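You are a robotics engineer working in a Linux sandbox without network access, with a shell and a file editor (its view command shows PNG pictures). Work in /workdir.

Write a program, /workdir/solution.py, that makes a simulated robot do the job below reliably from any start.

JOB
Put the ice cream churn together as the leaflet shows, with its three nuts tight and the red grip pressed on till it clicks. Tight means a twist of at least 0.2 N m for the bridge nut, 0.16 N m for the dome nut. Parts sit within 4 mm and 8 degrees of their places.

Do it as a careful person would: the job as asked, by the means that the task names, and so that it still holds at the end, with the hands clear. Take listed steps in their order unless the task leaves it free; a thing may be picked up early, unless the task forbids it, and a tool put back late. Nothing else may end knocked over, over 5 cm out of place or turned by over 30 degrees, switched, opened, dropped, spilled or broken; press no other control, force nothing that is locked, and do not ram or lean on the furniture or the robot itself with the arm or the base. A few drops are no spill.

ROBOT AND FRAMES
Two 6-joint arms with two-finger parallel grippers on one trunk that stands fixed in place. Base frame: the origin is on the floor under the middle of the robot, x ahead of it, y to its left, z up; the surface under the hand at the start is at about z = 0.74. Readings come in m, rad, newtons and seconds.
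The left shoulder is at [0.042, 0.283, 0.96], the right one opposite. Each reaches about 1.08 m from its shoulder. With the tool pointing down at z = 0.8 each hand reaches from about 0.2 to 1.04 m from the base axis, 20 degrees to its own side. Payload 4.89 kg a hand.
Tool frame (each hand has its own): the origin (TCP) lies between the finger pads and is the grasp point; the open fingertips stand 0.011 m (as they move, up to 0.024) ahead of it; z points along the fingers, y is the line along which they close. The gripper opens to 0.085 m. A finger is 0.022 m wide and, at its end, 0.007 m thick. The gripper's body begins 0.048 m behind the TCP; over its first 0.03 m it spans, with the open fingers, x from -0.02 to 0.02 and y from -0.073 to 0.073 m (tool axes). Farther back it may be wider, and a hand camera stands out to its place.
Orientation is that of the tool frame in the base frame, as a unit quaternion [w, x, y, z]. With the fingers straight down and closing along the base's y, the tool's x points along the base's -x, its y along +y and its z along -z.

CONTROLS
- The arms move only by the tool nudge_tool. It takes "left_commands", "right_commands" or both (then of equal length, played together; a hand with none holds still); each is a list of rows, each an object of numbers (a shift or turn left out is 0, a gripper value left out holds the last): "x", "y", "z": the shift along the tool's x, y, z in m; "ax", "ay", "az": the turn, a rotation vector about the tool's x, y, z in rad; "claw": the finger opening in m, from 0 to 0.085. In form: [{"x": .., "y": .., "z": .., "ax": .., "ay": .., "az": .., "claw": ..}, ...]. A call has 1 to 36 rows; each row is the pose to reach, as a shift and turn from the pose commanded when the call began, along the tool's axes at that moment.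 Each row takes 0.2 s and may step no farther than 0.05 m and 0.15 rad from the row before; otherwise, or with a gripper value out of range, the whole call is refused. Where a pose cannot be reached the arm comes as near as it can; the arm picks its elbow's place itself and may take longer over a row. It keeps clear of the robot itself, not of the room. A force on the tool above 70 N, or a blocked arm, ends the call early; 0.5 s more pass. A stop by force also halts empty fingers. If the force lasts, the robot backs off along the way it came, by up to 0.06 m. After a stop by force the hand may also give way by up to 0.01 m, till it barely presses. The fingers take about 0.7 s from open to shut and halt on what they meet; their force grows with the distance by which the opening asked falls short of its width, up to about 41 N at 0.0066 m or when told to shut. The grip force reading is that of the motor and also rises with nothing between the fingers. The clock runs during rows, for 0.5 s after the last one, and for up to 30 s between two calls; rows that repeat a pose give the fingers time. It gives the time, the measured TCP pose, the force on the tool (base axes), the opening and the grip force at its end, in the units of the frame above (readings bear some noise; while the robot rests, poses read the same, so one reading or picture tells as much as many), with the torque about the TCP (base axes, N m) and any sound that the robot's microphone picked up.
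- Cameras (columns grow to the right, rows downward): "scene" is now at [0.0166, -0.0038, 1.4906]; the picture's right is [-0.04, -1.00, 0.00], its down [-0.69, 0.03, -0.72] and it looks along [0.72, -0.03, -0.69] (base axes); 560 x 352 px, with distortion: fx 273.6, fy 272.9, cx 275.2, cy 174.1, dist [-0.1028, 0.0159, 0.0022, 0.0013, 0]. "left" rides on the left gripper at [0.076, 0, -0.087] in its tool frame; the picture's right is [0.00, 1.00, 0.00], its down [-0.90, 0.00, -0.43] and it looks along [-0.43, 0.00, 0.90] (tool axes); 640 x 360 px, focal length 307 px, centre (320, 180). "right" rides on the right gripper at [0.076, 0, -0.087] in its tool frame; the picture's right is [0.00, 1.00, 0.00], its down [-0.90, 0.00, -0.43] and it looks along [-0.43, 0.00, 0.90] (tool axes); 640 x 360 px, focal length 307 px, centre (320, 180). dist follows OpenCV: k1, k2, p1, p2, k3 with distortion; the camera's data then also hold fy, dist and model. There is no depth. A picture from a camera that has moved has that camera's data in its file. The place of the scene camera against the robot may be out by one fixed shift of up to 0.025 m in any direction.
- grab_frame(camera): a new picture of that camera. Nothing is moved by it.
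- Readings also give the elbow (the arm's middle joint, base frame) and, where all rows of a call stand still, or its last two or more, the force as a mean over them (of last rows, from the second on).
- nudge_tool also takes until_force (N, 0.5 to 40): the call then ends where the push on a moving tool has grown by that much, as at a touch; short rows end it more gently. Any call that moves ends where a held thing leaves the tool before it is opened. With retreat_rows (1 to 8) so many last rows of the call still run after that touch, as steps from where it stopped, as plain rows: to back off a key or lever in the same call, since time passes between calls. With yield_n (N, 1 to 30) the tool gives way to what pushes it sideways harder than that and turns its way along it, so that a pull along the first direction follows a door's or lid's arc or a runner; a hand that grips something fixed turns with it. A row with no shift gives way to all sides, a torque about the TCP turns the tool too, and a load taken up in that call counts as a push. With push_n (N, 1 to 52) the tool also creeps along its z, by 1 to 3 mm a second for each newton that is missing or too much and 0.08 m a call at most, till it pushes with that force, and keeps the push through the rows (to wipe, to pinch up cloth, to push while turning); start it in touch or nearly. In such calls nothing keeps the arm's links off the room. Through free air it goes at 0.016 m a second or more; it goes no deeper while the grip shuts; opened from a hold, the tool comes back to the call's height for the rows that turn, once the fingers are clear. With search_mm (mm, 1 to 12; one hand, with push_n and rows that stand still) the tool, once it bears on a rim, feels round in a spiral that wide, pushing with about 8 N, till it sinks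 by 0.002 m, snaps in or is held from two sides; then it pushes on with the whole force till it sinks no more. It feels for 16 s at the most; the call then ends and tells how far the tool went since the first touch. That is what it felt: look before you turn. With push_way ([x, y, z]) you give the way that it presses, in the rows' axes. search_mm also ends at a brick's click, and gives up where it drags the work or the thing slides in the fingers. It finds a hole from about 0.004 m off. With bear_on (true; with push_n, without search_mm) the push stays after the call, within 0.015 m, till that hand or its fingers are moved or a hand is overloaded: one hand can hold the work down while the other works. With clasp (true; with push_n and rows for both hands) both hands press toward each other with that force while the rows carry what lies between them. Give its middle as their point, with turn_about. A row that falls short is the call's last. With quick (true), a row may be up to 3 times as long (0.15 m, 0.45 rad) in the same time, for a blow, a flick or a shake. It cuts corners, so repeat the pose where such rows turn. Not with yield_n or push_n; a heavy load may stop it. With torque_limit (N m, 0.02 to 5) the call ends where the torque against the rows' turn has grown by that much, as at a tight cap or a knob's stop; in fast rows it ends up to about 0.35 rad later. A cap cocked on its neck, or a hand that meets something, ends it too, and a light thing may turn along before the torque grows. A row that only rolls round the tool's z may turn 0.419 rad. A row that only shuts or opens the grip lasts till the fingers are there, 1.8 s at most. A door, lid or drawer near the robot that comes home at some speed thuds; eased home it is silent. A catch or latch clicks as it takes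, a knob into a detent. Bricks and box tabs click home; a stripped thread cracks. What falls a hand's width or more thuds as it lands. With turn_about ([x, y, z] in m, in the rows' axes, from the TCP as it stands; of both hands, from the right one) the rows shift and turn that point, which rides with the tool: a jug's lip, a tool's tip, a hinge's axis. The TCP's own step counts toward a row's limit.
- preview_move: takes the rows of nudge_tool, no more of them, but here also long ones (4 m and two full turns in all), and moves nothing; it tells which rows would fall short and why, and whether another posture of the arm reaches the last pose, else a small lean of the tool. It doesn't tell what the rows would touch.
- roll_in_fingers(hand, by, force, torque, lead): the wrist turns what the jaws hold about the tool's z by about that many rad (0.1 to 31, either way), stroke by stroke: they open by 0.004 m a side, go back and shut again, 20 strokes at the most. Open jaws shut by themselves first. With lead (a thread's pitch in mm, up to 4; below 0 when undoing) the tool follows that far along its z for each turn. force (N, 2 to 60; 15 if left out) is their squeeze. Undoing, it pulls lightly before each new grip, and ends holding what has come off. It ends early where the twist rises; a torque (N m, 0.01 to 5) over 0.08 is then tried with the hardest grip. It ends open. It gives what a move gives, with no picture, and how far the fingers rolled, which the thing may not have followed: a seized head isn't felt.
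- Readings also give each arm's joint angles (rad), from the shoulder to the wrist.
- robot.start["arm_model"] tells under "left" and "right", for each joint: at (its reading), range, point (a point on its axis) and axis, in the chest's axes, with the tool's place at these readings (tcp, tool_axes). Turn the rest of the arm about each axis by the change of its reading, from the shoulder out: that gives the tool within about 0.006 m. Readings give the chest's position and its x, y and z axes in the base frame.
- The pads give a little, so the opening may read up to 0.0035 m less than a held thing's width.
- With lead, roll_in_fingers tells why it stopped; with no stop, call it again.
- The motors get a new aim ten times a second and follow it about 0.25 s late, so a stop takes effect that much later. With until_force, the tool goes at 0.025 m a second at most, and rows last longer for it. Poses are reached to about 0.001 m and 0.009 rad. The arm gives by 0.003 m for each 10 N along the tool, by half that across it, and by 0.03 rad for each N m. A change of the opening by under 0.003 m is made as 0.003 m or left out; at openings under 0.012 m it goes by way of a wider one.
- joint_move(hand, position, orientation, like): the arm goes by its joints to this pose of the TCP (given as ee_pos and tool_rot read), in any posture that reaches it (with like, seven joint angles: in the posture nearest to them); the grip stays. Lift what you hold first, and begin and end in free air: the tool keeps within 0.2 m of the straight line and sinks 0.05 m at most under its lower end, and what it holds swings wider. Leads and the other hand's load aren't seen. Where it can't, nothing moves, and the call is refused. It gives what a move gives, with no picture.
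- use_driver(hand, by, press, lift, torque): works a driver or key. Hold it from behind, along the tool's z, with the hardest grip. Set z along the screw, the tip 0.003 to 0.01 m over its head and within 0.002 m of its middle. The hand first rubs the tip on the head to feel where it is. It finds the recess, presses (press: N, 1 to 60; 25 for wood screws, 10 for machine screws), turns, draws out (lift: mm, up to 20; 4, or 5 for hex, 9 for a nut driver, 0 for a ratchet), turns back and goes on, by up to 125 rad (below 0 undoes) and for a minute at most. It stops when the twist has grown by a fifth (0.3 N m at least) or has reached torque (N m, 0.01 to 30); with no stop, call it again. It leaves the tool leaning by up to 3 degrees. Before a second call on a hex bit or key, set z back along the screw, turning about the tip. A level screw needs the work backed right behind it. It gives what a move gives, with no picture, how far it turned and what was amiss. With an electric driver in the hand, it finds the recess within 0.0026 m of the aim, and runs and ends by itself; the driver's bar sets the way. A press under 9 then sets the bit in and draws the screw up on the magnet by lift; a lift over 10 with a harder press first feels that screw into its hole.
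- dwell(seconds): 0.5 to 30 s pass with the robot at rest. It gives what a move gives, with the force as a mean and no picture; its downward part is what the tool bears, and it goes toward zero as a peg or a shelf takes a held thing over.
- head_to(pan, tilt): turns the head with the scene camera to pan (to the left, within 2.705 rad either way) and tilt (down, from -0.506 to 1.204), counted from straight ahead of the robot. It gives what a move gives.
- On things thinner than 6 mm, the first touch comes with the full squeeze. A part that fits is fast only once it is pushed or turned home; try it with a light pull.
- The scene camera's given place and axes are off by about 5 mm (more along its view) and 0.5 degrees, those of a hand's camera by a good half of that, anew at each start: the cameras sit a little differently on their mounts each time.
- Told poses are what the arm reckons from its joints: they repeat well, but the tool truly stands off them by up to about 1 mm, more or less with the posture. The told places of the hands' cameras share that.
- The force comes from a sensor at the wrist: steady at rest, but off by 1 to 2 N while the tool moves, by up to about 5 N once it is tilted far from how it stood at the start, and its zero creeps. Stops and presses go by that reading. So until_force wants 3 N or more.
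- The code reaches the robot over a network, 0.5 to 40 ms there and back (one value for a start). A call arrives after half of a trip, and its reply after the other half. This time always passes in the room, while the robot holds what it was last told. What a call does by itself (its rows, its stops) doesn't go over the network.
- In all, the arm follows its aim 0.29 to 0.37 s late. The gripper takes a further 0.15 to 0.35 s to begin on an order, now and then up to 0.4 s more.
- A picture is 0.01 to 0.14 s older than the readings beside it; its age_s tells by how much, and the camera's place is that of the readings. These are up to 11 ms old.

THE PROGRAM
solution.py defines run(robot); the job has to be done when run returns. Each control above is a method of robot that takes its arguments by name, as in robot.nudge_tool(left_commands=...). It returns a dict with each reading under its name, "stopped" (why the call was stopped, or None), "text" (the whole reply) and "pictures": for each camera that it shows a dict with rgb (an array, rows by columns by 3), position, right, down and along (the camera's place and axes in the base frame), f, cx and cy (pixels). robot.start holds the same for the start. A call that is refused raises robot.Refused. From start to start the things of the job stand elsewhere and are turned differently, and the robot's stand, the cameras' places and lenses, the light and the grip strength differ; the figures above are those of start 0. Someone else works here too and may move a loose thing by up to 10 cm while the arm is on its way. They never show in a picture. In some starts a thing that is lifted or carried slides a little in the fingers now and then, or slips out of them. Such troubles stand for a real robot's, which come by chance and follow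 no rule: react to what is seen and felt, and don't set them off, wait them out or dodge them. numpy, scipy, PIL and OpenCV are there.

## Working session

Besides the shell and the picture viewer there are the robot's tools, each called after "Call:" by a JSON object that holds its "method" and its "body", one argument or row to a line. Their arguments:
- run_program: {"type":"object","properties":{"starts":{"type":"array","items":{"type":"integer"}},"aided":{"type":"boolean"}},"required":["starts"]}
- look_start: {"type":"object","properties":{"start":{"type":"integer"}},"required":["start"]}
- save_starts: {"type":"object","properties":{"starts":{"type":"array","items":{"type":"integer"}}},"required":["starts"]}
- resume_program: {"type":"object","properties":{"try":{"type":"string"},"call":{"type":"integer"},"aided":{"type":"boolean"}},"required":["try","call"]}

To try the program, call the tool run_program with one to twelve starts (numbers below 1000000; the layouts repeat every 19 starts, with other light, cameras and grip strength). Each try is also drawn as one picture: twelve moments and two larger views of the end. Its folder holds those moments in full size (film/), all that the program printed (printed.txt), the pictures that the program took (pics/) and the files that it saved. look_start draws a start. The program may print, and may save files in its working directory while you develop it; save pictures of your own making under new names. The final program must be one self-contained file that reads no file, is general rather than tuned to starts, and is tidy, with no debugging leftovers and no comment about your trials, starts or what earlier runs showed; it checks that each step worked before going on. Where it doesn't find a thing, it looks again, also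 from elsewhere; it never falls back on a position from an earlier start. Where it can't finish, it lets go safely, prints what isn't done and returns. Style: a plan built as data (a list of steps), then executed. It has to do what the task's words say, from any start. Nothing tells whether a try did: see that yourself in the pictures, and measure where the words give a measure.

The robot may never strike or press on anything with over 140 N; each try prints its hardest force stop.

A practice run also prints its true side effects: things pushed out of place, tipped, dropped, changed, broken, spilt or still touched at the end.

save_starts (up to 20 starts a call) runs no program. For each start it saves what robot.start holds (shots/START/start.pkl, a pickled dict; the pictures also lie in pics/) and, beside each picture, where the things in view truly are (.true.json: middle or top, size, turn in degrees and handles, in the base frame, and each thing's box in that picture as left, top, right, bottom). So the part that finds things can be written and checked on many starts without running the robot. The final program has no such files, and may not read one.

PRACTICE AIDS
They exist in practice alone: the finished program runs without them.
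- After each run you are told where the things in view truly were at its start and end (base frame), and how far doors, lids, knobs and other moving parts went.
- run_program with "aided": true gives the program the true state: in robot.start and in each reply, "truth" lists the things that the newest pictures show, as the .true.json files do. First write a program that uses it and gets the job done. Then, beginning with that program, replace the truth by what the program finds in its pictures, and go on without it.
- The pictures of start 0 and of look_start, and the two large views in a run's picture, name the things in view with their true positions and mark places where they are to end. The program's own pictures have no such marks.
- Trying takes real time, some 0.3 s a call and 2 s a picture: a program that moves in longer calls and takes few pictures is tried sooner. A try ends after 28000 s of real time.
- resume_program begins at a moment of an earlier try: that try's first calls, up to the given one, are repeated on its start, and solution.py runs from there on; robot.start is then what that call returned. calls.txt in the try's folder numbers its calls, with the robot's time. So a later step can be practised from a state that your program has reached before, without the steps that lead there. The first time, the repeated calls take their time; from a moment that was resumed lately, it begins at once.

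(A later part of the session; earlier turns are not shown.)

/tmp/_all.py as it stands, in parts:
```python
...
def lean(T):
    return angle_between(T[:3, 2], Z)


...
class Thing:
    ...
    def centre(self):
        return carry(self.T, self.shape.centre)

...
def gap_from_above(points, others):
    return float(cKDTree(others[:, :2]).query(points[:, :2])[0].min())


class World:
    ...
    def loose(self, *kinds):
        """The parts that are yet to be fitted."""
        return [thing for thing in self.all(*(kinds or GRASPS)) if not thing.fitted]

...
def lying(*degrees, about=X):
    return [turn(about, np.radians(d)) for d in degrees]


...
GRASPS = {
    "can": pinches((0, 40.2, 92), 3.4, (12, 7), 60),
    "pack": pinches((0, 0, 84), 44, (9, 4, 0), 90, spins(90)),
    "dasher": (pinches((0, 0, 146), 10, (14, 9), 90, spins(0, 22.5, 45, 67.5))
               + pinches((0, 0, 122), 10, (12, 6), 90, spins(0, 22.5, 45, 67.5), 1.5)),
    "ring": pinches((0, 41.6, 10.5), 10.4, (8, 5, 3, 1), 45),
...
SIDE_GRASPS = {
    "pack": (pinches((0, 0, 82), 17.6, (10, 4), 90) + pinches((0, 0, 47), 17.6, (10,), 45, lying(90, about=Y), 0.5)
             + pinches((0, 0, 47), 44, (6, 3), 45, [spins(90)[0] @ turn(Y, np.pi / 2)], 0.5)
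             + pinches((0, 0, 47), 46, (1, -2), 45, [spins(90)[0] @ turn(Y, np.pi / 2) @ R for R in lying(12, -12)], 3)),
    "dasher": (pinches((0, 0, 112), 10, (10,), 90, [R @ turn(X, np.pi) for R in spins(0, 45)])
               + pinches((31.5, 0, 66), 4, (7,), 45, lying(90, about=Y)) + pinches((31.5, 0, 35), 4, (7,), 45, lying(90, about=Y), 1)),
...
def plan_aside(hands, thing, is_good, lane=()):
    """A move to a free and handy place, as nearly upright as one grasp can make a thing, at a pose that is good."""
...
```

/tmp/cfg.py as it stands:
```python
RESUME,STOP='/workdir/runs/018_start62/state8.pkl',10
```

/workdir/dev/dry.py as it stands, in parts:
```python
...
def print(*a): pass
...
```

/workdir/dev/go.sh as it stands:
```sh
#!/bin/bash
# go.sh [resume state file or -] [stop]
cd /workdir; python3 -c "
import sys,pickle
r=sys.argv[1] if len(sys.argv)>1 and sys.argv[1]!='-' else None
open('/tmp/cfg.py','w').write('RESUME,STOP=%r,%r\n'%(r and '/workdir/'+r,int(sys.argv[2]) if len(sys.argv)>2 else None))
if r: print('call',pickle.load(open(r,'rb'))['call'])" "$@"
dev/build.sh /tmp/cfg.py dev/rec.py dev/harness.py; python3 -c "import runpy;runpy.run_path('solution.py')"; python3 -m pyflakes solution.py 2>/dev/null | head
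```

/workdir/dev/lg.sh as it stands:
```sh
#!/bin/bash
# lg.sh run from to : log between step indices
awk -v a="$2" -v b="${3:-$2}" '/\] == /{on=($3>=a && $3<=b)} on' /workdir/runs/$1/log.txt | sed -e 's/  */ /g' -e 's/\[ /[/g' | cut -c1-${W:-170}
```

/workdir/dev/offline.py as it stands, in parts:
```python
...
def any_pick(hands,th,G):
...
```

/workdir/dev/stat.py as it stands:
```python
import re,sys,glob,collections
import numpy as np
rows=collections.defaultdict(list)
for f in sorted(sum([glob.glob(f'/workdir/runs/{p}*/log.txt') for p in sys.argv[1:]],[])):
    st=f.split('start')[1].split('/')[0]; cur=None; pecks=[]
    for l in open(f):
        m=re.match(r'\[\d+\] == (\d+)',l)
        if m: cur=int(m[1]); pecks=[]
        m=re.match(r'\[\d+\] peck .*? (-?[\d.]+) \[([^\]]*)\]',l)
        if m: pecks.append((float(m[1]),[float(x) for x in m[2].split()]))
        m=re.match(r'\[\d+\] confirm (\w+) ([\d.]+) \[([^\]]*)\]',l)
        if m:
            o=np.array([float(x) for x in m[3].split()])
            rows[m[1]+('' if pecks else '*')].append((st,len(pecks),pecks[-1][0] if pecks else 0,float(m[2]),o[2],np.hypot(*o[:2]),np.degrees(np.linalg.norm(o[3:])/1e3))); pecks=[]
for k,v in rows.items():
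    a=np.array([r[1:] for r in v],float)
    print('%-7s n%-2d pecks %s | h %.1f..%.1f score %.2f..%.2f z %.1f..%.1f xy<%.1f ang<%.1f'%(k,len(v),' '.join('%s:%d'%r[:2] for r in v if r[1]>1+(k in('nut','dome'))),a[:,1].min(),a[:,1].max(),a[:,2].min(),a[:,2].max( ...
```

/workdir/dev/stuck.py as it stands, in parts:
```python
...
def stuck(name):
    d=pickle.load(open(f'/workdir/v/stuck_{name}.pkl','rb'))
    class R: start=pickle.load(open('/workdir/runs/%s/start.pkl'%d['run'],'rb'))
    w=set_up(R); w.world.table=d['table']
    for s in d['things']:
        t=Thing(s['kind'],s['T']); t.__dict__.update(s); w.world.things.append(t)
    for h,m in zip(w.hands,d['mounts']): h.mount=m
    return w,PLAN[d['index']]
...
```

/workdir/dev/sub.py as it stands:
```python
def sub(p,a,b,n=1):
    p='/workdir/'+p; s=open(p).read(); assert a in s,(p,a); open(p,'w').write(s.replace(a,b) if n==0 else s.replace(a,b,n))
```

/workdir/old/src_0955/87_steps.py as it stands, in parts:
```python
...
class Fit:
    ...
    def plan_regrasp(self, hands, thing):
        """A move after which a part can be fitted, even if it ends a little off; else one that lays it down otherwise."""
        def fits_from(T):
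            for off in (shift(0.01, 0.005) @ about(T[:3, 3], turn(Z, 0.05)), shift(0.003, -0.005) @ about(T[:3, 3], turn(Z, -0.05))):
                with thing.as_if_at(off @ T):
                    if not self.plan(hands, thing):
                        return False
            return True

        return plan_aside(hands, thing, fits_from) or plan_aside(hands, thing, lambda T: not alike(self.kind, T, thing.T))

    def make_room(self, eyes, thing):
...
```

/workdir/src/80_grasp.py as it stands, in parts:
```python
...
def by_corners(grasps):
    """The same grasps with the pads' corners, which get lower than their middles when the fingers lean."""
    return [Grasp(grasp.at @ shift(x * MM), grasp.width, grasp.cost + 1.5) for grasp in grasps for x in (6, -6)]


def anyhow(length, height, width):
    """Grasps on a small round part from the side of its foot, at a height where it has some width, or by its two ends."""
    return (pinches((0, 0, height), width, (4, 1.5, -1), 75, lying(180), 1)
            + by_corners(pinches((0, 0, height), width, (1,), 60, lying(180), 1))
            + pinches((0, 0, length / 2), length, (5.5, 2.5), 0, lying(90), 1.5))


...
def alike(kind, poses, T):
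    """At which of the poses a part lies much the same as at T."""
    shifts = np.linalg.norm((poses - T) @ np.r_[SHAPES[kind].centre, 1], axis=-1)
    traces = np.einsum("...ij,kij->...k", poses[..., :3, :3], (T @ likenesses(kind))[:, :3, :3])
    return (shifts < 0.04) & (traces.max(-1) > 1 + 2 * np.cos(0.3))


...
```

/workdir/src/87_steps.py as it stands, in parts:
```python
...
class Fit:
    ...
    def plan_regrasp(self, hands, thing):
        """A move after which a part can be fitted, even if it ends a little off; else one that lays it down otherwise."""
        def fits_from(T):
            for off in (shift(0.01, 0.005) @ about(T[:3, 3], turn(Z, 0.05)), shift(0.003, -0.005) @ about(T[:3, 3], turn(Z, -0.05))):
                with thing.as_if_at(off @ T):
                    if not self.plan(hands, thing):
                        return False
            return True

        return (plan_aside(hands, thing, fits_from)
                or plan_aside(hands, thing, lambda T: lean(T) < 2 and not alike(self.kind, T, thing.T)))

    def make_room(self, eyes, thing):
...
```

View /workdir/v/a.png

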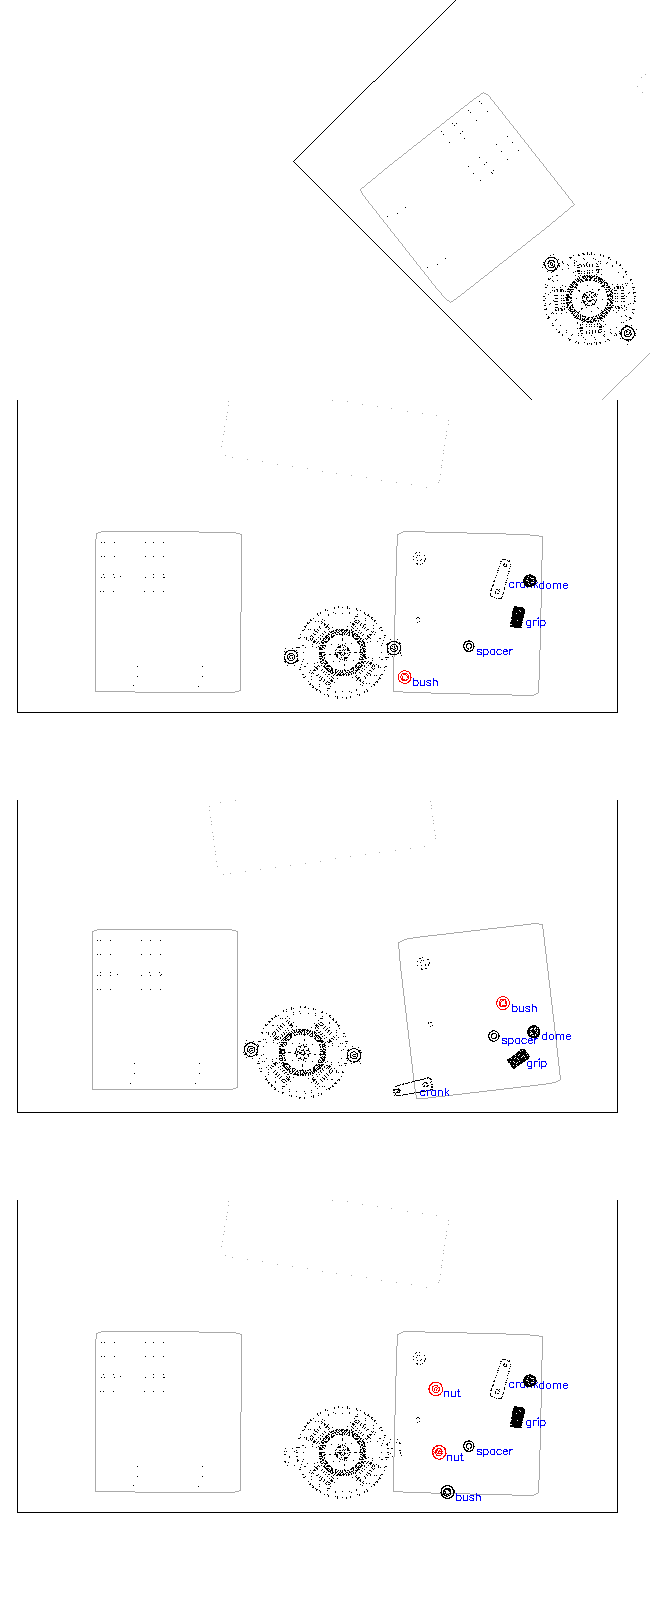

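```bash
cd /workdir; export OMP_NUM_THREADS=1; python3 - <<'EOF'
exec(open('/workdir/dev/sub.py').read())
sub('src/80_grasp.py',"for x in (6, -6)]","for x in (5.5, -5.5)]")
sub('src/80_grasp.py',"width, (1,), 60, lying(180), 1))","width, (0,), 60, lying(180), 1))")
sub('src/87_steps.py','''        """A move after which a part can be fitted, even if it ends a little off; else one that lays it down otherwise."""''','''        """A move after which a part can be fitted, even if it ends a little off; else one that lays it down otherwise or
        in the open."""''')
sub('src/87_steps.py','''        return (plan_aside(hands, thing, fits_from)
                or plan_aside(hands, thing, lambda T: lean(T) < 2 and not alike(self.kind, T, thing.T)))
''','''        return plan_aside(hands, thing, fits_from) or plan_aside(hands, thing, lambda T: not alike(self.kind, T, thing.T))
''')
EOF
(R="21 27 29" python3 -u dev/chain.py bush:1 nut:1 > v/chain.txt 2>&1; SEED=0 python3 -u dev/chain.py grip:1 bush:2 nut:2 dome:2 dome:3 dome:4 spacer:1 spacer:2 pack:1 pack:2 crank:1 crank:2 crank:3 can:2 dasher:1 >> v/chain.txt 2>&1 ) & sleep 575; cat v/chain.txt
```

```text
bush:1 308s 21:90>0>ok 27:90>90>90>0>LOOP 29:90>0>ok
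nut:1 37s 21:90>ok 27:180>90>ok 29:90>ok
grip:1 47s 19:88>ok 21:88>ok 23:88>ok 25:88>ok 27:88>ok 29:88>ok 31:88>ok 33:88>ok
bush:2 2s 19:ok 21:ok 23:ok 25:ok 27:ok 29:ok 31:ok 33:ok
nut:2 19s 19:ok 21:ok 23:ok 25:STUCK 27:ok 29:ok 31:ok 33:ok
dome:2 16s 19:ok 21:ok 23:ok 25:ok 27:ok 29:ok 31:STUCK 33:ok
```

```bash
cd /workdir; ps aux | grep chain.py | head -3 | cut -c1-160; cat v/chain.txt
```

```text
agent     2348  0.0  0.0   4324  2684 ?        S    19:16   0:00 grep chain.py
bush:1 308s 21:90>0>ok 27:90>90>90>0>LOOP 29:90>0>ok
nut:1 37s 21:90>ok 27:180>90>ok 29:90>ok
grip:1 47s 19:88>ok 21:88>ok 23:88>ok 25:88>ok 27:88>ok 29:88>ok 31:88>ok 33:88>ok
bush:2 2s 19:ok 21:ok 23:ok 25:ok 27:ok 29:ok 31:ok 33:ok
nut:2 19s 19:ok 21:ok 23:ok 25:STUCK 27:ok 29:ok 31:ok 33:ok
dome:2 16s 19:ok 21:ok 23:ok 25:ok 27:ok 29:ok 31:STUCK 33:ok
dome:3 185s 19:ok 21:90>ok 23:90>90>ok 25:90>ok 27:90>ok 29:90>90>ok 31:STUCK 33:90>ok
dome:4 326s 19:90>90>ok 21:90>ok 23:90>90>ok 25:90>ok 27:90>ok 29:90>90>ok 31:90>90>ok 33:90>ok
spacer:1 5s 19:ok 21:ok 23:ok 25:ok 27:ok 29:ok 31:ok 33:ok
spacer:2 286s 19:90>ok 21:90>ok 23:90>ok 25:90>ok 27:90>90>ok 29:90>ok 31:90>ok 33:90>ok
pack:1 21s 19:0>ok 21:ok 23:ok 25:ok 27:STUCK 29:90>ok 31:90>ok 33:ok
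pack:2 19s 19:0>ok 21:0>ok 23:0>ok 25:0>ok 27:0>ok 29:0>ok 31:STUCK 33:0>ok
```

```bash
cd /workdir; export OMP_NUM_THREADS=1; cat > /tmp/b.py <<'EOF'
exec(open('/workdir/dev/drops.py').read().split('import random')[0])
for n in sys.argv[1:]:
    w,s=stuck(n); k=s.kind; th=w.world.loose(k)[0]; G=GRASPS[k]+SIDE_GRASPS.get(k,[])
    near=sorted((round(1e3*gap_from_above(t.skin,th.skin)),t.kind) for t in w.world.things if t is not th and t.kind!='board')[:2]
    r=any_pick(w.hands,th,G)[:70]; w.world.things=[t for t in w.world.things if t is th or t.fitted or t.kind not in GRASPS]
    print(n,th.centre.round(2),round(np.degrees(lean(th.T))),near,r,'|| alone:',any_pick(w.hands,th,G)[:60])
EOF
python3 /tmp/b.py nut2_25 dome2_31 dome3_31 pack1_27 pack2_31; sleep 400; tail -n +13 v/chain.txt
```

```text
nut2_25 [ 0.7  -0.28  0.76] 43 [(6, 'grip'), (80, 'nut')] blocked: -13mm grip[  6. -28.  15.] ['grip'] | -13mm grip[  6. -28.  1 || alone: ok right lean 2 cost 0.0
dome2_31 [ 0.8  -0.34  0.76] 30 [(3, 'grip'), (138, 'holders')] blocked: -3mm grip[10. 21. 19.] ['grip'] | -3mm grip[10. 21. 19.] ['gr || alone: ok right lean 0 cost 0.0
dome3_31 [ 0.8  -0.34  0.76] 90 [(6, 'grip'), (142, 'holders')] blocked: -5mm grip[10. 21. 19.] ['grip'] | -5mm grip[10. 21. 19.] ['gr || alone: ok right lean 0 cost 0.0
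pack1_27 [0.81 0.41 0.76] 90 [(6, 'lid'), (7, 'racks')] blocked: -4mm grip[  6. -37.  13.] ['racks'] | -4mm grip[  6. -37.  13 || alone: ok left lean 0 cost 0.7
pack2_31 [0.97 0.39 0.76] 90 [(52, 'racks'), (88, 'pack')] unreachable || alone: unreachable
crank:1 151s 19:0>ok 21:0>ok 23:90>90>90>90>LOOP 25:90>90>90>90>LOOP 27:STUCK 29:90>90>0>ok 31:0>ok 33:0>ok
crank:2 176s 19:90>90>90>90>LOOP 21:0>ok 23:0>ok 25:90>90>0>ok 27:90>90>90>90>LOOP 29:0>ok 31:90>0>ok 33:90>0>ok
crank:3 56s 19:STUCK 21:STUCK 23:STUCK 25:STUCK 27:STUCK 29:STUCK 31:STUCK 33:STUCK
can:2 41s 19:STUCK 21:STUCK 23:STUCK 25:ok 27:STUCK 29:ok 31:ok 33:STUCK
dasher:1 10s 19:ok 21:ok 23:90>ok 25:ok 27:90>ok 29:ok 31:ok 33:ok
```

```bash
cd /workdir; export OMP_NUM_THREADS=1; pkill -f chain.py; timeout 300 python3 -u dev/dry.py 008_start19 008_start22 014_start29 | cut -c1-200; cp -r src old/src_020; dev/go.sh; tail -3 solution.py | cut -c1-80; grep -n "^RESUME" solution.py
```

```text
008_start19 ok 30s calls 346 rows 3371 pics 158 | 2:towed None [0 0 0]; 7:move left 1.4 [45, 45]; 20:steady 0.0 left [ 0.19  0.84 -0.5 ]; 22:move right 0.7 [31, 60]
008_start22 ok 35s calls 377 rows 3601 pics 165 | 2:towed None [0 0 0]; 6:move left 1.4 [30, 60]; 7:aside pack 0 [0.7  0.32 0.75]; 20:steady 0.0 right [-0.46 -0.73 -0.5 ]; 22:aside grip 88 [ 0.68 -0.3
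014_start29 ok 28s calls 393 rows 3804 pics 170 | 2:towed None [0 0 0]; 5:aside pack 0 [0.72 0.3  0.75]; 6:aside pack 0 [0.72 0.3  0.75]; 7:aside pack 0 [0.81 0.54 0.74]; 20:steady 0.0 left [ 0.92  0.
        print('FAILED at '+undone[0].name if undone else 'done',round(time.time(
    except Exception: log(traceback.format_exc()); print(robot.tag,traceback.for
    finally: log({k:(v[0],round(v[1])) for k,v in robot.times.items()},'cpu',rou
2523:RESUME,STOP=None,None
```

Call:
{"method": "run_program", "body": {
  "starts": [56,57,61,66,67,68,69,70,71,77,81],
  "aided": true
}}

```text
start 56: the program ran to its end; ended at 1705 s after 602 calls; force stops 0; side effects: none; picture: runs/020_start56/film.png
truly, at the start (base frame, m): churn tub middle [0.817, -0.007, 0.82], turned -88.0 degrees; cream can middle [0.907, 0.199, 0.798], turned -112.0 degrees; freezer pack middle [0.745, 0.523, 0.762], turned 98.0 degrees; freezer pack middle [0.743, 0.283, 0.795], turned 50.0 degrees; freezer pack middle [0.998, 0.391, 0.749], turned -84.0 degrees; freezer pack middle [0.866, 0.382, 0.795], turned 118.0 degrees; churn dasher middle [0.911, -0.41, 0.836], turned -162.0 degrees; rim ring middle [0.75, 0.188, 0.754], turned 12.0 degrees; churn lid middle [0.737, 0.371, 0.76], turned -91.0 degrees; churn bridge middle [0.643, 0.312, 0.761], turned -91.0 degrees; short spacer middle [0.612, -0.441, 0.746], turned 73.0 degrees; churn crank middle [0.918, -0.318, 0.764], turned 158.0 degrees; bridge nut middle [0.609, -0.324, 0.751], turned 143.0 degrees; bridge nut middle [0.623, -0.162, 0.757], turned -8.0 degrees; dome nut middle [0.771, -0.304, 0.758], turned 111.0 degrees; crank grip middle [0.829, -0.262, 0.759], turned -83.0 degrees
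truly, at the end (base frame, m): churn tub middle [0.695, -0.042, 0.82], turned -84.0 degrees; cream can middle [0.696, -0.044, 0.804], turned -126.0 degrees; freezer pack middle [0.657, -0.088, 0.801], turned 141.0 degrees; freezer pack middle [0.741, -0.081, 0.801], turned 50.0 degrees; freezer pack middle [0.648, -0.004, 0.801], turned -129.0 degrees; freezer pack middle [0.733, 0.003, 0.801], turned 141.0 degrees; rim ring middle [0.696, -0.043, 0.851], turned 31.0 degrees; churn lid middle [0.695, -0.044, 0.865], turned -117.0 degrees; churn bridge middle [0.695, -0.044, 0.885], turned 96.0 degrees; brass bush middle [0.694, -0.044, 0.892], turned -78.0 degrees; short spacer middle [0.694, -0.044, 0.908], turned -127.0 degrees; churn crank middle [0.667, -0.047, 0.93], turned -172.0 degrees; bridge nut middle [0.686, 0.06, 0.899], turned 24.0 degrees; bridge nut middle [0.705, -0.145, 0.899], turned -37.0 degrees; dome nut middle [0.693, -0.044, 0.936], turned 64.0 degrees; crank grip middle [0.638, -0.051, 0.946], turned -148.0 degrees
done 2447

start 57: the program ran to its end; ended at 1696 s after 605 calls; force stops 0; side effects: none; picture: runs/020_start57/film.png
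truly, at the start (base frame, m): churn tub middle [0.895, 0.034, 0.82], turned -13.0 degrees; cream can middle [0.861, 0.227, 0.798], turned -90.0 degrees; freezer pack middle [0.946, 0.465, 0.787], turned 88.0 degrees; freezer pack middle [0.934, 0.292, 0.788], turned -96.0 degrees; freezer pack middle [0.797, 0.545, 0.749], turned -2.0 degrees; freezer pack middle [0.816, 0.342, 0.795], turned -90.0 degrees; churn dasher middle [0.918, -0.284, 0.836], turned -84.0 degrees; rim ring middle [0.741, 0.229, 0.754], turned -90.0 degrees; churn lid middle [0.726, 0.377, 0.76], turned -90.0 degrees; churn bridge middle [0.633, 0.317, 0.761], turned -90.0 degrees; brass bush middle [0.674, -0.292, 0.758], turned -37.0 degrees; short spacer middle [0.815, -0.339, 0.754], turned 29.0 degrees; churn crank middle [0.856, -0.424, 0.764], turned -160.0 degrees; bridge nut middle [0.717, -0.193, 0.757], turned -54.0 degrees; bridge nut middle [0.612, -0.241, 0.749], turned -76.0 degrees; dome nut middle [0.87, -0.174, 0.758], turned -123.0 degrees
truly, at the end (base frame, m): churn tub middle [0.699, 0.065, 0.82], turned -12.0 degrees; cream can middle [0.7, 0.066, 0.804], turned -114.0 degrees; freezer pack middle [0.732, 0.014, 0.801], turned 33.0 degrees; freezer pack middle [0.666, 0.115, 0.801], turned 33.0 degrees; freezer pack middle [0.648, 0.031, 0.801], turned 123.0 degrees; rim ring middle [0.699, 0.066, 0.851], turned -48.0 degrees; churn lid middle [0.7, 0.065, 0.865], turned -119.0 degrees; churn bridge middle [0.7, 0.065, 0.885], turned 168.0 degrees; brass bush middle [0.7, 0.064, 0.892], turned -4.0 degrees; short spacer middle [0.7, 0.064, 0.908], turned 64.0 degrees; churn crank middle [0.695, 0.037, 0.93], turned -100.0 degrees; bridge nut middle [0.598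, 0.087, 0.899], turned -52.0 degrees; bridge nut middle [0.8, 0.043, 0.899], turned -70.0 degrees; dome nut middle [0.699, 0.063, 0.936], turned -89.0 degrees; crank grip middle [0.69, 0.008, 0.946], turned -145.0 degrees; second door middle [0.474, -0.627, 1.022], slid to 0.0 (shut 0.0, open 0.375)
truly, parts that move: second door slides from 0 (shut) to 375 (open) mm: 0 at the start, 0 to 0 on the way, 0 at the end
Trouble: the pack is no longer where it was
done 2586

start 61: the program ran to its end; ended at 1792 s after 613 calls; force stops 0; side effects: none; picture: runs/020_start61/film.png
truly, at the start (base frame, m): churn tub middle [0.865, 0.008, 0.82], turned 96.0 degrees; cream can middle [0.927, 0.215, 0.798], turned 97.0 degrees; freezer pack middle [0.935, 0.305, 0.795], turned -8.0 degrees; freezer pack middle [1.04, 0.451, 0.749], turned 68.0 degrees; freezer pack middle [0.778, 0.548, 0.749], turned -142.0 degrees; freezer pack middle [0.835, 0.345, 0.795], turned -90.0 degrees; churn dasher middle [1.06, -0.419, 0.767], turned -92.0 degrees; rim ring middle [0.76, 0.232, 0.754], turned -90.0 degrees; churn lid middle [0.745, 0.38, 0.76], turned -90.0 degrees; churn bridge middle [0.652, 0.32, 0.761], turned -90.0 degrees; brass bush middle [0.836, -0.273, 0.758], turned 65.0 degrees; short spacer middle [0.799, -0.402, 0.754], turned -177.0 degrees; churn crank middle [0.83, -0.32, 0.764], turned 0.0 degrees; bridge nut middle [0.741, -0.185, 0.757], turned -4.0 degrees; bridge nut middle [0.908, -0.213, 0.757], turned 179.0 degrees; dome nut middle [0.621, -0.442, 0.758], turned -38.0 degrees
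truly, at the end (base frame, m): churn tub middle [0.698, -0.043, 0.82], turned 96.0 degrees; cream can middle [0.697, -0.042, 0.804], turned 64.0 degrees; freezer pack middle [0.736, 0.003, 0.801], turned -38.0 degrees; freezer pack middle [0.66, -0.091, 0.801], turned -39.0 degrees; freezer pack middle [0.651, -0.006, 0.801], turned -128.0 degrees; freezer pack middle [0.745, -0.081, 0.801], turned -129.0 degrees; rim ring middle [0.697, -0.044, 0.851], turned -95.0 degrees; churn lid middle [0.697, -0.042, 0.864], turned -128.0 degrees; churn bridge middle [0.698, -0.043, 0.885], turned 96.0 degrees; brass bush middle [0.699, -0.043, 0.892], turned 84.0 degrees; short spacer middle [0.699, -0.042, 0.908], turned -159.0 degrees; churn crank middle [0.725, -0.04, 0.93], turned 5.0 degrees; bridge nut middle [0.709, -0.146, 0.899], turned -138.0 degrees; bridge nut middle [0.687, 0.059, 0.899], turned 174.0 degrees; dome nut middle [0.699, -0.042, 0.936], turned -132.0 degrees; crank grip middle [0.754, -0.038, 0.946], turned -50.0 degrees
Trouble: the left hand fell short of its goal
done 2707

start 66: the program ran to its end; ended at 1630 s after 566 calls; force stops 0; side effects: none; picture: runs/020_start66/film.png
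truly, at the start (base frame, m): churn tub middle [0.924, -0.008, 0.82], turned -172.0 degrees; cream can middle [0.743, 0.33, 0.798], turned -119.0 degrees; freezer pack middle [0.89, 0.56, 0.749], turned -161.0 degrees; freezer pack middle [0.934, 0.309, 0.795], turned 43.0 degrees; freezer pack middle [0.998, 0.246, 0.749], turned 87.0 degrees; freezer pack middle [0.863, 0.338, 0.795], turned -92.0 degrees; churn dasher middle [0.881, -0.19, 0.836], turned -91.0 degrees; rim ring middle [0.761, 0.164, 0.753], turned -96.0 degrees; churn lid middle [0.74, 0.454, 0.76], turned -80.0 degrees; churn bridge middle [0.652, 0.32, 0.761], turned -90.0 degrees; brass bush middle [0.748, -0.407, 0.758], turned 130.0 degrees; short spacer middle [0.715, -0.318, 0.754], turned 57.0 degrees; churn crank middle [0.894, -0.361, 0.764], turned 79.0 degrees; bridge nut middle [0.631, -0.438, 0.751], turned 35.0 degrees; bridge nut middle [0.801, -0.19, 0.757], turned -16.0 degrees; dome nut middle [0.685, -0.19, 0.758], turned -149.0 degrees
truly, at the end (base frame, m): churn tub middle [0.698, 0.022, 0.82], turned -173.0 degrees; cream can middle [0.697, 0.021, 0.804], turned -142.0 degrees; freezer pack middle [0.65, 0.059, 0.801], turned -127.0 degrees; freezer pack middle [0.745, -0.016, 0.801], turned 52.0 degrees; freezer pack middle [0.661, -0.026, 0.801], turned -38.0 degrees; freezer pack middle [0.734, 0.069, 0.801], turned -38.0 degrees; rim ring middle [0.697, 0.02, 0.851], turned -96.0 degrees; churn lid middle [0.697, 0.022, 0.865], turned -121.0 degrees; churn bridge middle [0.698, 0.021, 0.885], turned -173.0 degrees; brass bush middle [0.697, 0.022, 0.892], turned 169.0 degrees; short spacer middle [0.697, 0.022, 0.908], turned 84.0 degrees; churn crank middle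 [0.694, 0.049, 0.93], turned 97.0 degrees; bridge nut middle [0.8, 0.034, 0.899], turned 132.0 degrees; bridge nut middle [0.596, 0.01, 0.899], turned -19.0 degrees; dome nut middle [0.697, 0.023, 0.936], turned 154.0 degrees; crank grip middle [0.691, 0.078, 0.946], turned -145.0 degrees
done 2400

start 67: the program ran to its end; ended at 1719 s after 594 calls; force stops 0; side effects: none; picture: runs/020_start67/film.png
truly, at the start (base frame, m): churn tub middle [0.8, -0.005, 0.82], turned -93.0 degrees; cream can middle [0.925, 0.229, 0.798], turned -52.0 degrees; freezer pack middle [0.871, 0.534, 0.762], turned -82.0 degrees; freezer pack middle [0.774, 0.545, 0.762], turned 103.0 degrees; freezer pack middle [1.011, 0.389, 0.749], turned 87.0 degrees; freezer pack middle [0.836, 0.311, 0.795], turned 94.0 degrees; churn dasher middle [0.821, -0.215, 0.836], turned 93.0 degrees; rim ring middle [0.754, 0.206, 0.754], turned 153.0 degrees; churn lid middle [0.745, 0.38, 0.76], turned -90.0 degrees; churn bridge middle [0.652, 0.32, 0.761], turned -90.0 degrees; brass bush middle [0.815, -0.412, 0.758], turned -122.0 degrees; short spacer middle [0.728, -0.337, 0.754], turned 49.0 degrees; churn crank middle [0.625, -0.174, 0.764], turned 102.0 degrees; bridge nut middle [0.838, -0.314, 0.757], turned 101.0 degrees; bridge nut middle [0.611, -0.314, 0.751], turned -142.0 degrees; dome nut middle [0.737, -0.417, 0.758], turned -118.0 degrees
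truly, at the end (base frame, m): churn tub middle [0.697, 0.043, 0.82], turned -93.0 degrees; cream can middle [0.697, 0.043, 0.804], turned -70.0 degrees; freezer pack middle [0.658, 0.087, 0.801], turned 42.0 degrees; freezer pack middle [0.742, 0.083, 0.801], turned 132.0 degrees; freezer pack middle [0.652, 0.003, 0.801], turned -48.0 degrees; freezer pack middle [0.737, -0.001, 0.801], turned 42.0 degrees; rim ring middle [0.696, 0.043, 0.851], turned 131.0 degrees; churn lid middle [0.697, 0.043, 0.865], turned -110.0 degrees; churn bridge middle [0.697, 0.043, 0.885], turned 87.0 degrees; brass bush middle [0.696, 0.043, 0.892], turned -90.0 degrees; short spacer middle [0.696, 0.042, 0.908], turned 88.0 degrees; churn crank middle [0.67, 0.045, 0.931], turned 175.0 degrees; bridge nut middle [0.691, -0.06, 0.899], turned 89.0 degrees; bridge nut middle [0.703, 0.146, 0.899], turned 19.0 degrees; dome nut middle [0.696, 0.043, 0.936], turned -159.0 degrees; crank grip middle [0.641, 0.047, 0.947], turned -151.0 degrees
done 2544

start 68: the program ran to its end; ended at 1652 s after 548 calls; force stops 0; side effects: none; picture: runs/020_start68/film.png
truly, at the start (base frame, m): churn tub middle [0.911, 0.024, 0.82], turned -151.0 degrees; cream can middle [0.927, 0.289, 0.798], turned 78.0 degrees; freezer pack middle [0.871, 0.456, 0.795], turned -89.0 degrees; freezer pack middle [0.925, 0.429, 0.795], turned -164.0 degrees; freezer pack middle [0.829, 0.467, 0.795], turned -89.0 degrees; freezer pack middle [0.863, 0.374, 0.795], turned -80.0 degrees; churn dasher middle [0.858, -0.172, 0.836], turned -92.0 degrees; rim ring middle [0.802, 0.271, 0.754], turned -90.0 degrees; churn lid middle [0.74, 0.415, 0.76], turned -89.0 degrees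; churn bridge middle [0.649, 0.353, 0.761], turned -89.0 degrees; brass bush middle [0.719, -0.211, 0.758], turned -138.0 degrees; short spacer middle [0.805, -0.258, 0.754], turned -180.0 degrees; churn crank middle [0.634, -0.141, 0.764], turned 168.0 degrees; bridge nut middle [0.797, -0.347, 0.757], turned 20.0 degrees; bridge nut middle [0.733, -0.423, 0.757], turned 162.0 degrees; dome nut middle [0.946, -0.301, 0.75], turned -69.0 degrees
truly, at the end (base frame, m): churn tub middle [0.698, 0.006, 0.82], turned -151.0 degrees; cream can middle [0.698, 0.006, 0.804], turned 52.0 degrees; freezer pack middle [0.714, 0.064, 0.801], turned -16.0 degrees; freezer pack middle [0.68, -0.051, 0.801], turned 164.0 degrees; freezer pack middle [0.639, 0.023, 0.801], turned -106.0 degrees; freezer pack middle [0.755, -0.01, 0.801], turned -106.0 degrees; rim ring middle [0.697, 0.006, 0.851], turned -143.0 degrees; churn lid middle [0.698, 0.007, 0.865], turned -123.0 degrees; churn bridge middle [0.698, 0.006, 0.885], turned -151.0 degrees; brass bush middle [0.697, 0.007, 0.892], turned -108.0 degrees; short spacer middle [0.697, 0.007, 0.908], turned -153.0 degrees; churn crank middle [0.685, 0.031, 0.93], turned 117.0 degrees; bridge nut middle [0.607, -0.043, 0.899], turned 31.0 degrees; bridge nut middle [0.788, 0.056, 0.899], turned 176.0 degrees; dome nut middle [0.696, 0.008, 0.936], turned -112.0 degrees; crank grip middle [0.672, 0.057, 0.946], turned -143.0 degrees
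done 2502

start 69: the program ran to its end; ended at 1750 s after 601 calls; force stops 0; side effects: none; picture: runs/020_start69/film.png
truly, at the start (base frame, m): churn tub middle [0.783, 0.006, 0.82], turned -89.0 degrees; cream can middle [0.909, 0.237, 0.798], turned 169.0 degrees; freezer pack middle [0.864, 0.354, 0.795], turned -87.0 degrees; freezer pack middle [1.001, 0.407, 0.749], turned -68.0 degrees; freezer pack middle [0.776, 0.534, 0.762], turned -136.0 degrees; freezer pack middle [0.837, 0.275, 0.795], turned -92.0 degrees; churn dasher middle [0.926, -0.218, 0.836], turned 172.0 degrees; rim ring middle [0.737, 0.204, 0.754], turned -31.0 degrees; churn lid middle [0.734, 0.375, 0.76], turned -92.0 degrees; churn bridge middle [0.639, 0.318, 0.761], turned -92.0 degrees; brass bush middle [0.958, -0.332, 0.752], turned -87.0 degrees; short spacer middle [0.721, -0.432, 0.754], turned -66.0 degrees; churn crank middle [0.812, -0.176, 0.764], turned -116.0 degrees; bridge nut middle [0.74, -0.347, 0.757], turned 150.0 degrees; bridge nut middle [0.607, -0.356, 0.751], turned -53.0 degrees; dome nut middle [0.821, -0.386, 0.758], turned -14.0 degrees
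truly, at the end (base frame, m): churn tub middle [0.698, -0.046, 0.82], turned -93.0 degrees; cream can middle [0.698, -0.045, 0.804], turned 144.0 degrees; freezer pack middle [0.738, -0.089, 0.801], turned -138.0 degrees; freezer pack middle [0.658, -0.001, 0.801], turned 43.0 degrees; freezer pack middle [0.654, -0.086, 0.801], turned -48.0 degrees; freezer pack middle [0.742, -0.006, 0.801], turned -48.0 degrees; rim ring middle [0.698, -0.044, 0.851], turned -34.0 degrees; churn lid middle [0.698, -0.045, 0.864], turned -126.0 degrees; churn bridge middle [0.698, -0.045, 0.885], turned 87.0 degrees; brass bush middle [0.697, -0.045, 0.892], turned -79.0 degrees; short spacer middle [0.697, -0.045, 0.908], turned -98.0 degrees; churn crank middle [0.67, -0.044, 0.93], turned 179.0 degrees; bridge nut middle [0.693, -0.149, 0.899], turned 149.0 degrees; bridge nut middle [0.703, 0.057, 0.899], turned -103.0 degrees; dome nut middle [0.696, -0.045, 0.936], turned 174.0 degrees; crank grip middle [0.641, -0.044, 0.947], turned -173.0 degrees
done 2675

start 70: the program ran to its end; ended at 1659 s after 579 calls; force stops 0; side effects: none; picture: runs/020_start70/film.png
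truly, at the start (base frame, m): churn tub middle [0.778, 0.012, 0.82], turned -177.0 degrees; cream can middle [0.948, 0.211, 0.796], turned 114.0 degrees; freezer pack middle [0.936, 0.399, 0.795], turned -102.0 degrees; freezer pack middle [0.919, 0.316, 0.795], turned -102.0 degrees; freezer pack middle [0.896, 0.399, 0.795], turned 64.0 degrees; freezer pack middle [0.775, 0.315, 0.795], turned -88.0 degrees; churn dasher middle [0.803, -0.174, 0.836], turned -30.0 degrees; rim ring middle [0.77, 0.223, 0.754], turned 84.0 degrees; churn lid middle [0.805, 0.474, 0.759], turned -85.0 degrees; churn bridge middle [0.666, 0.342, 0.761], turned -102.0 degrees; brass bush middle [0.6, -0.219, 0.752], turned -89.0 degrees; short spacer middle [0.938, -0.372, 0.754], turned -77.0 degrees; churn crank middle [0.829, -0.349, 0.764], turned 105.0 degrees; bridge nut middle [0.668, -0.41, 0.757], turned -142.0 degrees; bridge nut middle [0.908, -0.224, 0.757], turned 10.0 degrees; dome nut middle [0.747, -0.303, 0.758], turned -27.0 degrees
truly, at the end (base frame, m): churn tub middle [0.698, 0.037, 0.82], turned -172.0 degrees; cream can middle [0.698, 0.038, 0.804], turned 89.0 degrees; freezer pack middle [0.663, -0.01, 0.801], turned 143.0 degrees; freezer pack middle [0.746, 0.002, 0.801], turned -127.0 degrees; freezer pack middle [0.735, 0.086, 0.801], turned 143.0 degrees; freezer pack middle [0.651, 0.074, 0.801], turned -126.0 degrees; rim ring middle [0.698, 0.039, 0.851], turned 101.0 degrees; churn lid middle [0.698, 0.038, 0.865], turned -127.0 degrees; churn bridge middle [0.698, 0.037, 0.885], turned -172.0 degrees; brass bush middle [0.698, 0.037, 0.892], turned -100.0 degrees; short spacer middle [0.698, 0.037, 0.908], turned -48.0 degrees; churn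 crank middle [0.702, 0.01, 0.93], turned -81.0 degrees; bridge nut middle [0.596, 0.023, 0.899], turned -132.0 degrees; bridge nut middle [0.8, 0.051, 0.899], turned 30.0 degrees; dome nut middle [0.698, 0.036, 0.936], turned -3.0 degrees; crank grip middle [0.707, -0.019, 0.946], turned -113.0 degrees
done 2473

start 71: the program ran to its end; ended at 1750 s after 597 calls; force stops 0; side effects: none; picture: runs/020_start71/film.png
truly, at the start (base frame, m): churn tub middle [0.822, -0.083, 0.82], turned 0.0 degrees; cream can middle [0.906, 0.101, 0.798], turned -153.0 degrees; freezer pack middle [0.874, 0.373, 0.787], turned 164.0 degrees; freezer pack middle [0.949, 0.311, 0.787], turned 97.0 degrees; freezer pack middle [0.818, 0.316, 0.795], turned -91.0 degrees; freezer pack middle [0.817, 0.231, 0.795], turned -91.0 degrees; churn dasher middle [0.887, -0.24, 0.836], turned 80.0 degrees; rim ring middle [0.74, 0.119, 0.754], turned -91.0 degrees; churn lid middle [0.728, 0.288, 0.76], turned -121.0 degrees; churn bridge middle [0.633, 0.208, 0.761], turned -91.0 degrees; brass bush middle [0.759, -0.309, 0.758], turned -64.0 degrees; short spacer middle [0.855, -0.527, 0.75], turned 75.0 degrees; churn crank middle [0.625, -0.357, 0.764], turned 99.0 degrees; bridge nut middle [0.64, -0.235, 0.757], turned -138.0 degrees; bridge nut middle [0.934, -0.416, 0.75], turned -8.0 degrees; dome nut middle [0.696, -0.365, 0.758], turned -139.0 degrees
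truly, at the end (base frame, m): churn tub middle [0.697, -0.048, 0.82], turned -3.0 degrees; cream can middle [0.697, -0.048, 0.804], turned 179.0 degrees; freezer pack middle [0.737, -0.093, 0.801], turned 42.0 degrees; freezer pack middle [0.742, -0.008, 0.801], turned 132.0 degrees; freezer pack middle [0.657, -0.003, 0.801], turned 41.0 degrees; freezer pack middle [0.653, -0.089, 0.801], turned 132.0 degrees; rim ring middle [0.698, -0.048, 0.851], turned -78.0 degrees; churn lid middle [0.698, -0.048, 0.864], turned -157.0 degrees; churn bridge middle [0.697, -0.048, 0.885], turned -3.0 degrees; brass bush middle [0.697, -0.049, 0.892], turned -54.0 degrees; churn crank middle [0.696, -0.076, 0.93], turned -93.0 degrees; bridge nut middle [0.594, -0.042, 0.899], turned -153.0 degrees; bridge nut middle [0.8, -0.055, 0.899], turned -32.0 degrees; dome nut middle [0.698, -0.05, 0.936], turned 109.0 degrees; crank grip middle [0.694, -0.105, 0.947], turned 179.0 degrees; second door middle [0.474, -0.727, 1.022], slid to 0.0 (shut 0.0, open 0.375)
truly, parts that move: second door slides from 0 (shut) to 375 (open) mm: 0 at the start, 0 to 0 on the way, 0 at the end
Trouble: the nut has slipped out of the fingers
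Trouble: the grip has slipped out of the fingers
done 2638

start 77: the program ran to its end; ended at 1977 s after 794 calls; force stops 0; side effects: none; picture: runs/020_start77/film.png
truly, at the start (base frame, m): churn tub middle [0.76, -0.004, 0.82], turned 170.0 degrees; cream can middle [0.887, 0.247, 0.798], turned 89.0 degrees; freezer pack middle [0.896, 0.467, 0.795], turned -93.0 degrees; freezer pack middle [1.016, 0.443, 0.749], turned 128.0 degrees; freezer pack middle [0.826, 0.471, 0.795], turned -93.0 degrees; freezer pack middle [0.855, 0.348, 0.795], turned 89.0 degrees; churn dasher middle [0.87, -0.195, 0.836], turned 46.0 degrees; rim ring middle [0.74, 0.278, 0.754], turned -93.0 degrees; churn lid middle [0.733, 0.426, 0.76], turned -93.0 degrees; churn bridge middle [0.637, 0.372, 0.761], turned -93.0 degrees; brass bush middle [0.835, -0.284, 0.758], turned 60.0 degrees; short spacer middle [0.753, -0.391, 0.754], turned 143.0 degrees; churn crank middle [0.871, -0.432, 0.763], turned 30.0 degrees; bridge nut middle [0.726, -0.441, 0.75], turned -118.0 degrees; bridge nut middle [0.611, -0.282, 0.753], turned 112.0 degrees; dome nut middle [0.746, -0.149, 0.758], turned -160.0 degrees
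truly, at the end (base frame, m): churn tub middle [0.698, -0.027, 0.82], turned 167.0 degrees; cream can middle [0.698, -0.026, 0.804], turned 67.0 degrees; freezer pack middle [0.73, -0.077, 0.801], turned -148.0 degrees; freezer pack middle [0.666, 0.025, 0.801], turned -148.0 degrees; freezer pack middle [0.647, -0.058, 0.801], turned 122.0 degrees; freezer pack middle [0.748, 0.005, 0.801], turned 122.0 degrees; rim ring middle [0.698, -0.025, 0.851], turned -113.0 degrees; churn lid middle [0.698, -0.027, 0.864], turned -139.0 degrees; churn bridge middle [0.697, -0.026, 0.885], turned 167.0 degrees; brass bush middle [0.698, -0.027, 0.892], turned 78.0 degrees; churn crank middle [0.691, -0.053, 0.93], turned -104.0 degrees; bridge nut middle [0.598, -0.003, 0.899], turned -159.0 degrees; bridge nut middle [0.799, -0.051, 0.899], turned -81.0 degrees; dome nut middle [0.697, -0.028, 0.936], turned 14.0 degrees; crank grip middle [0.684, -0.082, 0.947], turned -153.0 degrees; second door middle [0.474, -0.627, 1.022], slid to 0.0 (shut 0.0, open 0.375)
truly, parts that move: second door slides from 0 (shut) to 375 (open) mm: 0 at the start, 0 to 0 on the way, 0 at the end
Trouble: the nut has slipped out of the fingers
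Trouble: the nut has slipped out of the fingers
done 2960

start 81: the program ran to its end; ended at 1687 s after 607 calls; force stops 0; side effects: none; picture: runs/020_start81/film.png
truly, at the start (base frame, m): churn tub middle [0.796, -0.077, 0.82], turned 177.0 degrees; cream can middle [0.86, 0.132, 0.798], turned -93.0 degrees; freezer pack middle [0.876, 0.302, 0.795], turned 171.0 degrees; freezer pack middle [0.699, 0.364, 0.795], turned 10.0 degrees; freezer pack middle [0.914, 0.209, 0.795], turned 168.0 degrees; freezer pack middle [0.8, 0.422, 0.749], turned -9.0 degrees; churn dasher middle [0.722, -0.48, 0.836], turned 140.0 degrees; rim ring middle [0.727, 0.136, 0.754], turned 51.0 degrees; churn lid middle [0.732, 0.288, 0.76], turned -93.0 degrees; churn bridge middle [0.636, 0.233, 0.761], turned -93.0 degrees; brass bush middle [0.622, -0.398, 0.758], turned 145.0 degrees; short spacer middle [0.625, -0.321, 0.754], turned 46.0 degrees; churn crank middle [0.837, -0.495, 0.762], turned 159.0 degrees; bridge nut middle [0.926, -0.384, 0.757], turned -179.0 degrees; bridge nut middle [0.805, -0.236, 0.757], turned 4.0 degrees; dome nut middle [0.924, -0.472, 0.758], turned 157.0 degrees
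truly, at the end (base frame, m): churn tub middle [0.698, -0.04, 0.82], turned 174.0 degrees; cream can middle [0.699, -0.039, 0.804], turned -109.0 degrees; freezer pack middle [0.745, -0.002, 0.801], turned 129.0 degrees; freezer pack middle [0.736, -0.086, 0.801], turned 40.0 degrees; freezer pack middle [0.661, 0.006, 0.801], turned 40.0 degrees; freezer pack middle [0.652, -0.078, 0.801], turned -51.0 degrees; rim ring middle [0.699, -0.038, 0.851], turned 65.0 degrees; churn lid middle [0.699, -0.04, 0.865], turned -118.0 degrees; churn bridge middle [0.699, -0.041, 0.885], turned -6.0 degrees; brass bush middle [0.699, -0.041, 0.892], turned 163.0 degrees; churn crank middle [0.697, -0.068, 0.93], turned -96.0 degrees; bridge nut middle [0.595, -0.03, 0.899], turned -170.0 degrees; bridge nut middle [0.8, -0.05, 0.899], turned 13.0 degrees; dome nut middle [0.699, -0.042, 0.936], turned 68.0 degrees; crank grip middle [0.694, -0.097, 0.946], turned 65.0 degrees; second door middle [0.474, -0.677, 1.022], slid to 0.0 (shut 0.0, open 0.375)
truly, parts that move: second door slides from 0 (shut) to 375 (open) mm: 0 at the start, 0 to 0 on the way, 0 at the end
done 2558
```

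```bash
cd /workdir; python3 dev/stat.py 020; grep -H -E "TROUBLE|TEXT" runs/020_*/log.txt | grep -v "heard\|torque asked\|left the tool" | sed 's/runs\/020_start//; s/\/log.txt//' | cut -c1-260 | head -20; n=$(grep "fell short" runs/020_start61/log.txt | head -1 | sed -E 's/^\[([0-9]+)\].*/\1/'); W=170 dev/lg.sh 020_start61 $((n-12)) $((n+8))
```

```text
can     n11 pecks  | h -0.4..1.7 score 0.59..0.72 z -0.5..0.7 xy<1.4 ang<0.3
pack    n44 pecks 56:2 56:2 57:2 61:2 61:2 66:2 77:35 | h -0.5..6.2 score 0.52..0.72 z -0.9..1.7 xy<2.5 ang<2.2
dasher  n11 pecks  | h 0.4..2.7 score 0.37..0.57 z 0.7..2.1 xy<1.6 ang<1.9
ring    n11 pecks 57:11 | h 0.8..7.6 score 0.69..0.78 z 0.6..1.4 xy<1.1 ang<0.5
lid     n11 pecks  | h 0.1..1.2 score 0.70..0.74 z -0.7..0.9 xy<1.1 ang<2.1
bridge  n11 pecks 56:3 | h -0.7..4.8 score 0.59..0.76 z -0.9..0.7 xy<1.9 ang<1.9
nut     n22 pecks 70:3 | h 5.2..7.7 score 0.43..0.53 z 0.3..1.7 xy<1.0 ang<1.8
nut*    n22 pecks  | h 0.0..0.0 score 0.40..0.50 z -0.5..1.2 xy<1.5 ang<1.9
bush    n11 pecks 56:3 67:3 68:2 77:2 81:7 | h 0.2..1.2 score 0.55..0.65 z 0.5..1.3 xy<1.1 ang<5.3
spacer  n11 pecks 67:3 | h 0.1..1.2 score 0.52..0.59 z 0.6..1.5 xy<1.2 ang<5.2
crank   n11 pecks  | h -0.4..0.9 score 0.52..0.68 z -2.9..-1.0 xy<3.0 ang<7.7
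dome    n11 pecks 61:3 77:4 | h 6.3..8.1 score 0.46..0.54 z -0.5..1.2 xy<2.1 ang<4.7
dome*   n11 pecks  | h 0.0..0.0 score 0.42..0.51 z -0.6..1.9 xy<3.1 ang<3.3
grip    n11 pecks  | h 0.9..6.8 score 0.57..0.74 z -2.1..-0.7 xy<1.3 ang<2.1
grip*   n11 pecks  | h 0.0..0.0 score 0.54..0.65 z -0.4..1.3 xy<1.5 ang<2.4
57:[156] TROUBLE the pack is no longer where it was
61:[146] TEXT nudge_tool left hand out of reach, approached as far as the arm can: row 27 (row 27: the arm would meet the other arm; short by 0.03 m and 0.105 rad) ['t']
61:[146] TROUBLE the left hand fell short of its goal
71:[333] TROUBLE the nut has slipped out of the fingers
71:[557] TROUBLE the grip has slipped out of the fingers
77:[470] TROUBLE the nut has slipped out of the fingers
77:[486] TROUBLE the nut has slipped out of the fingers
```

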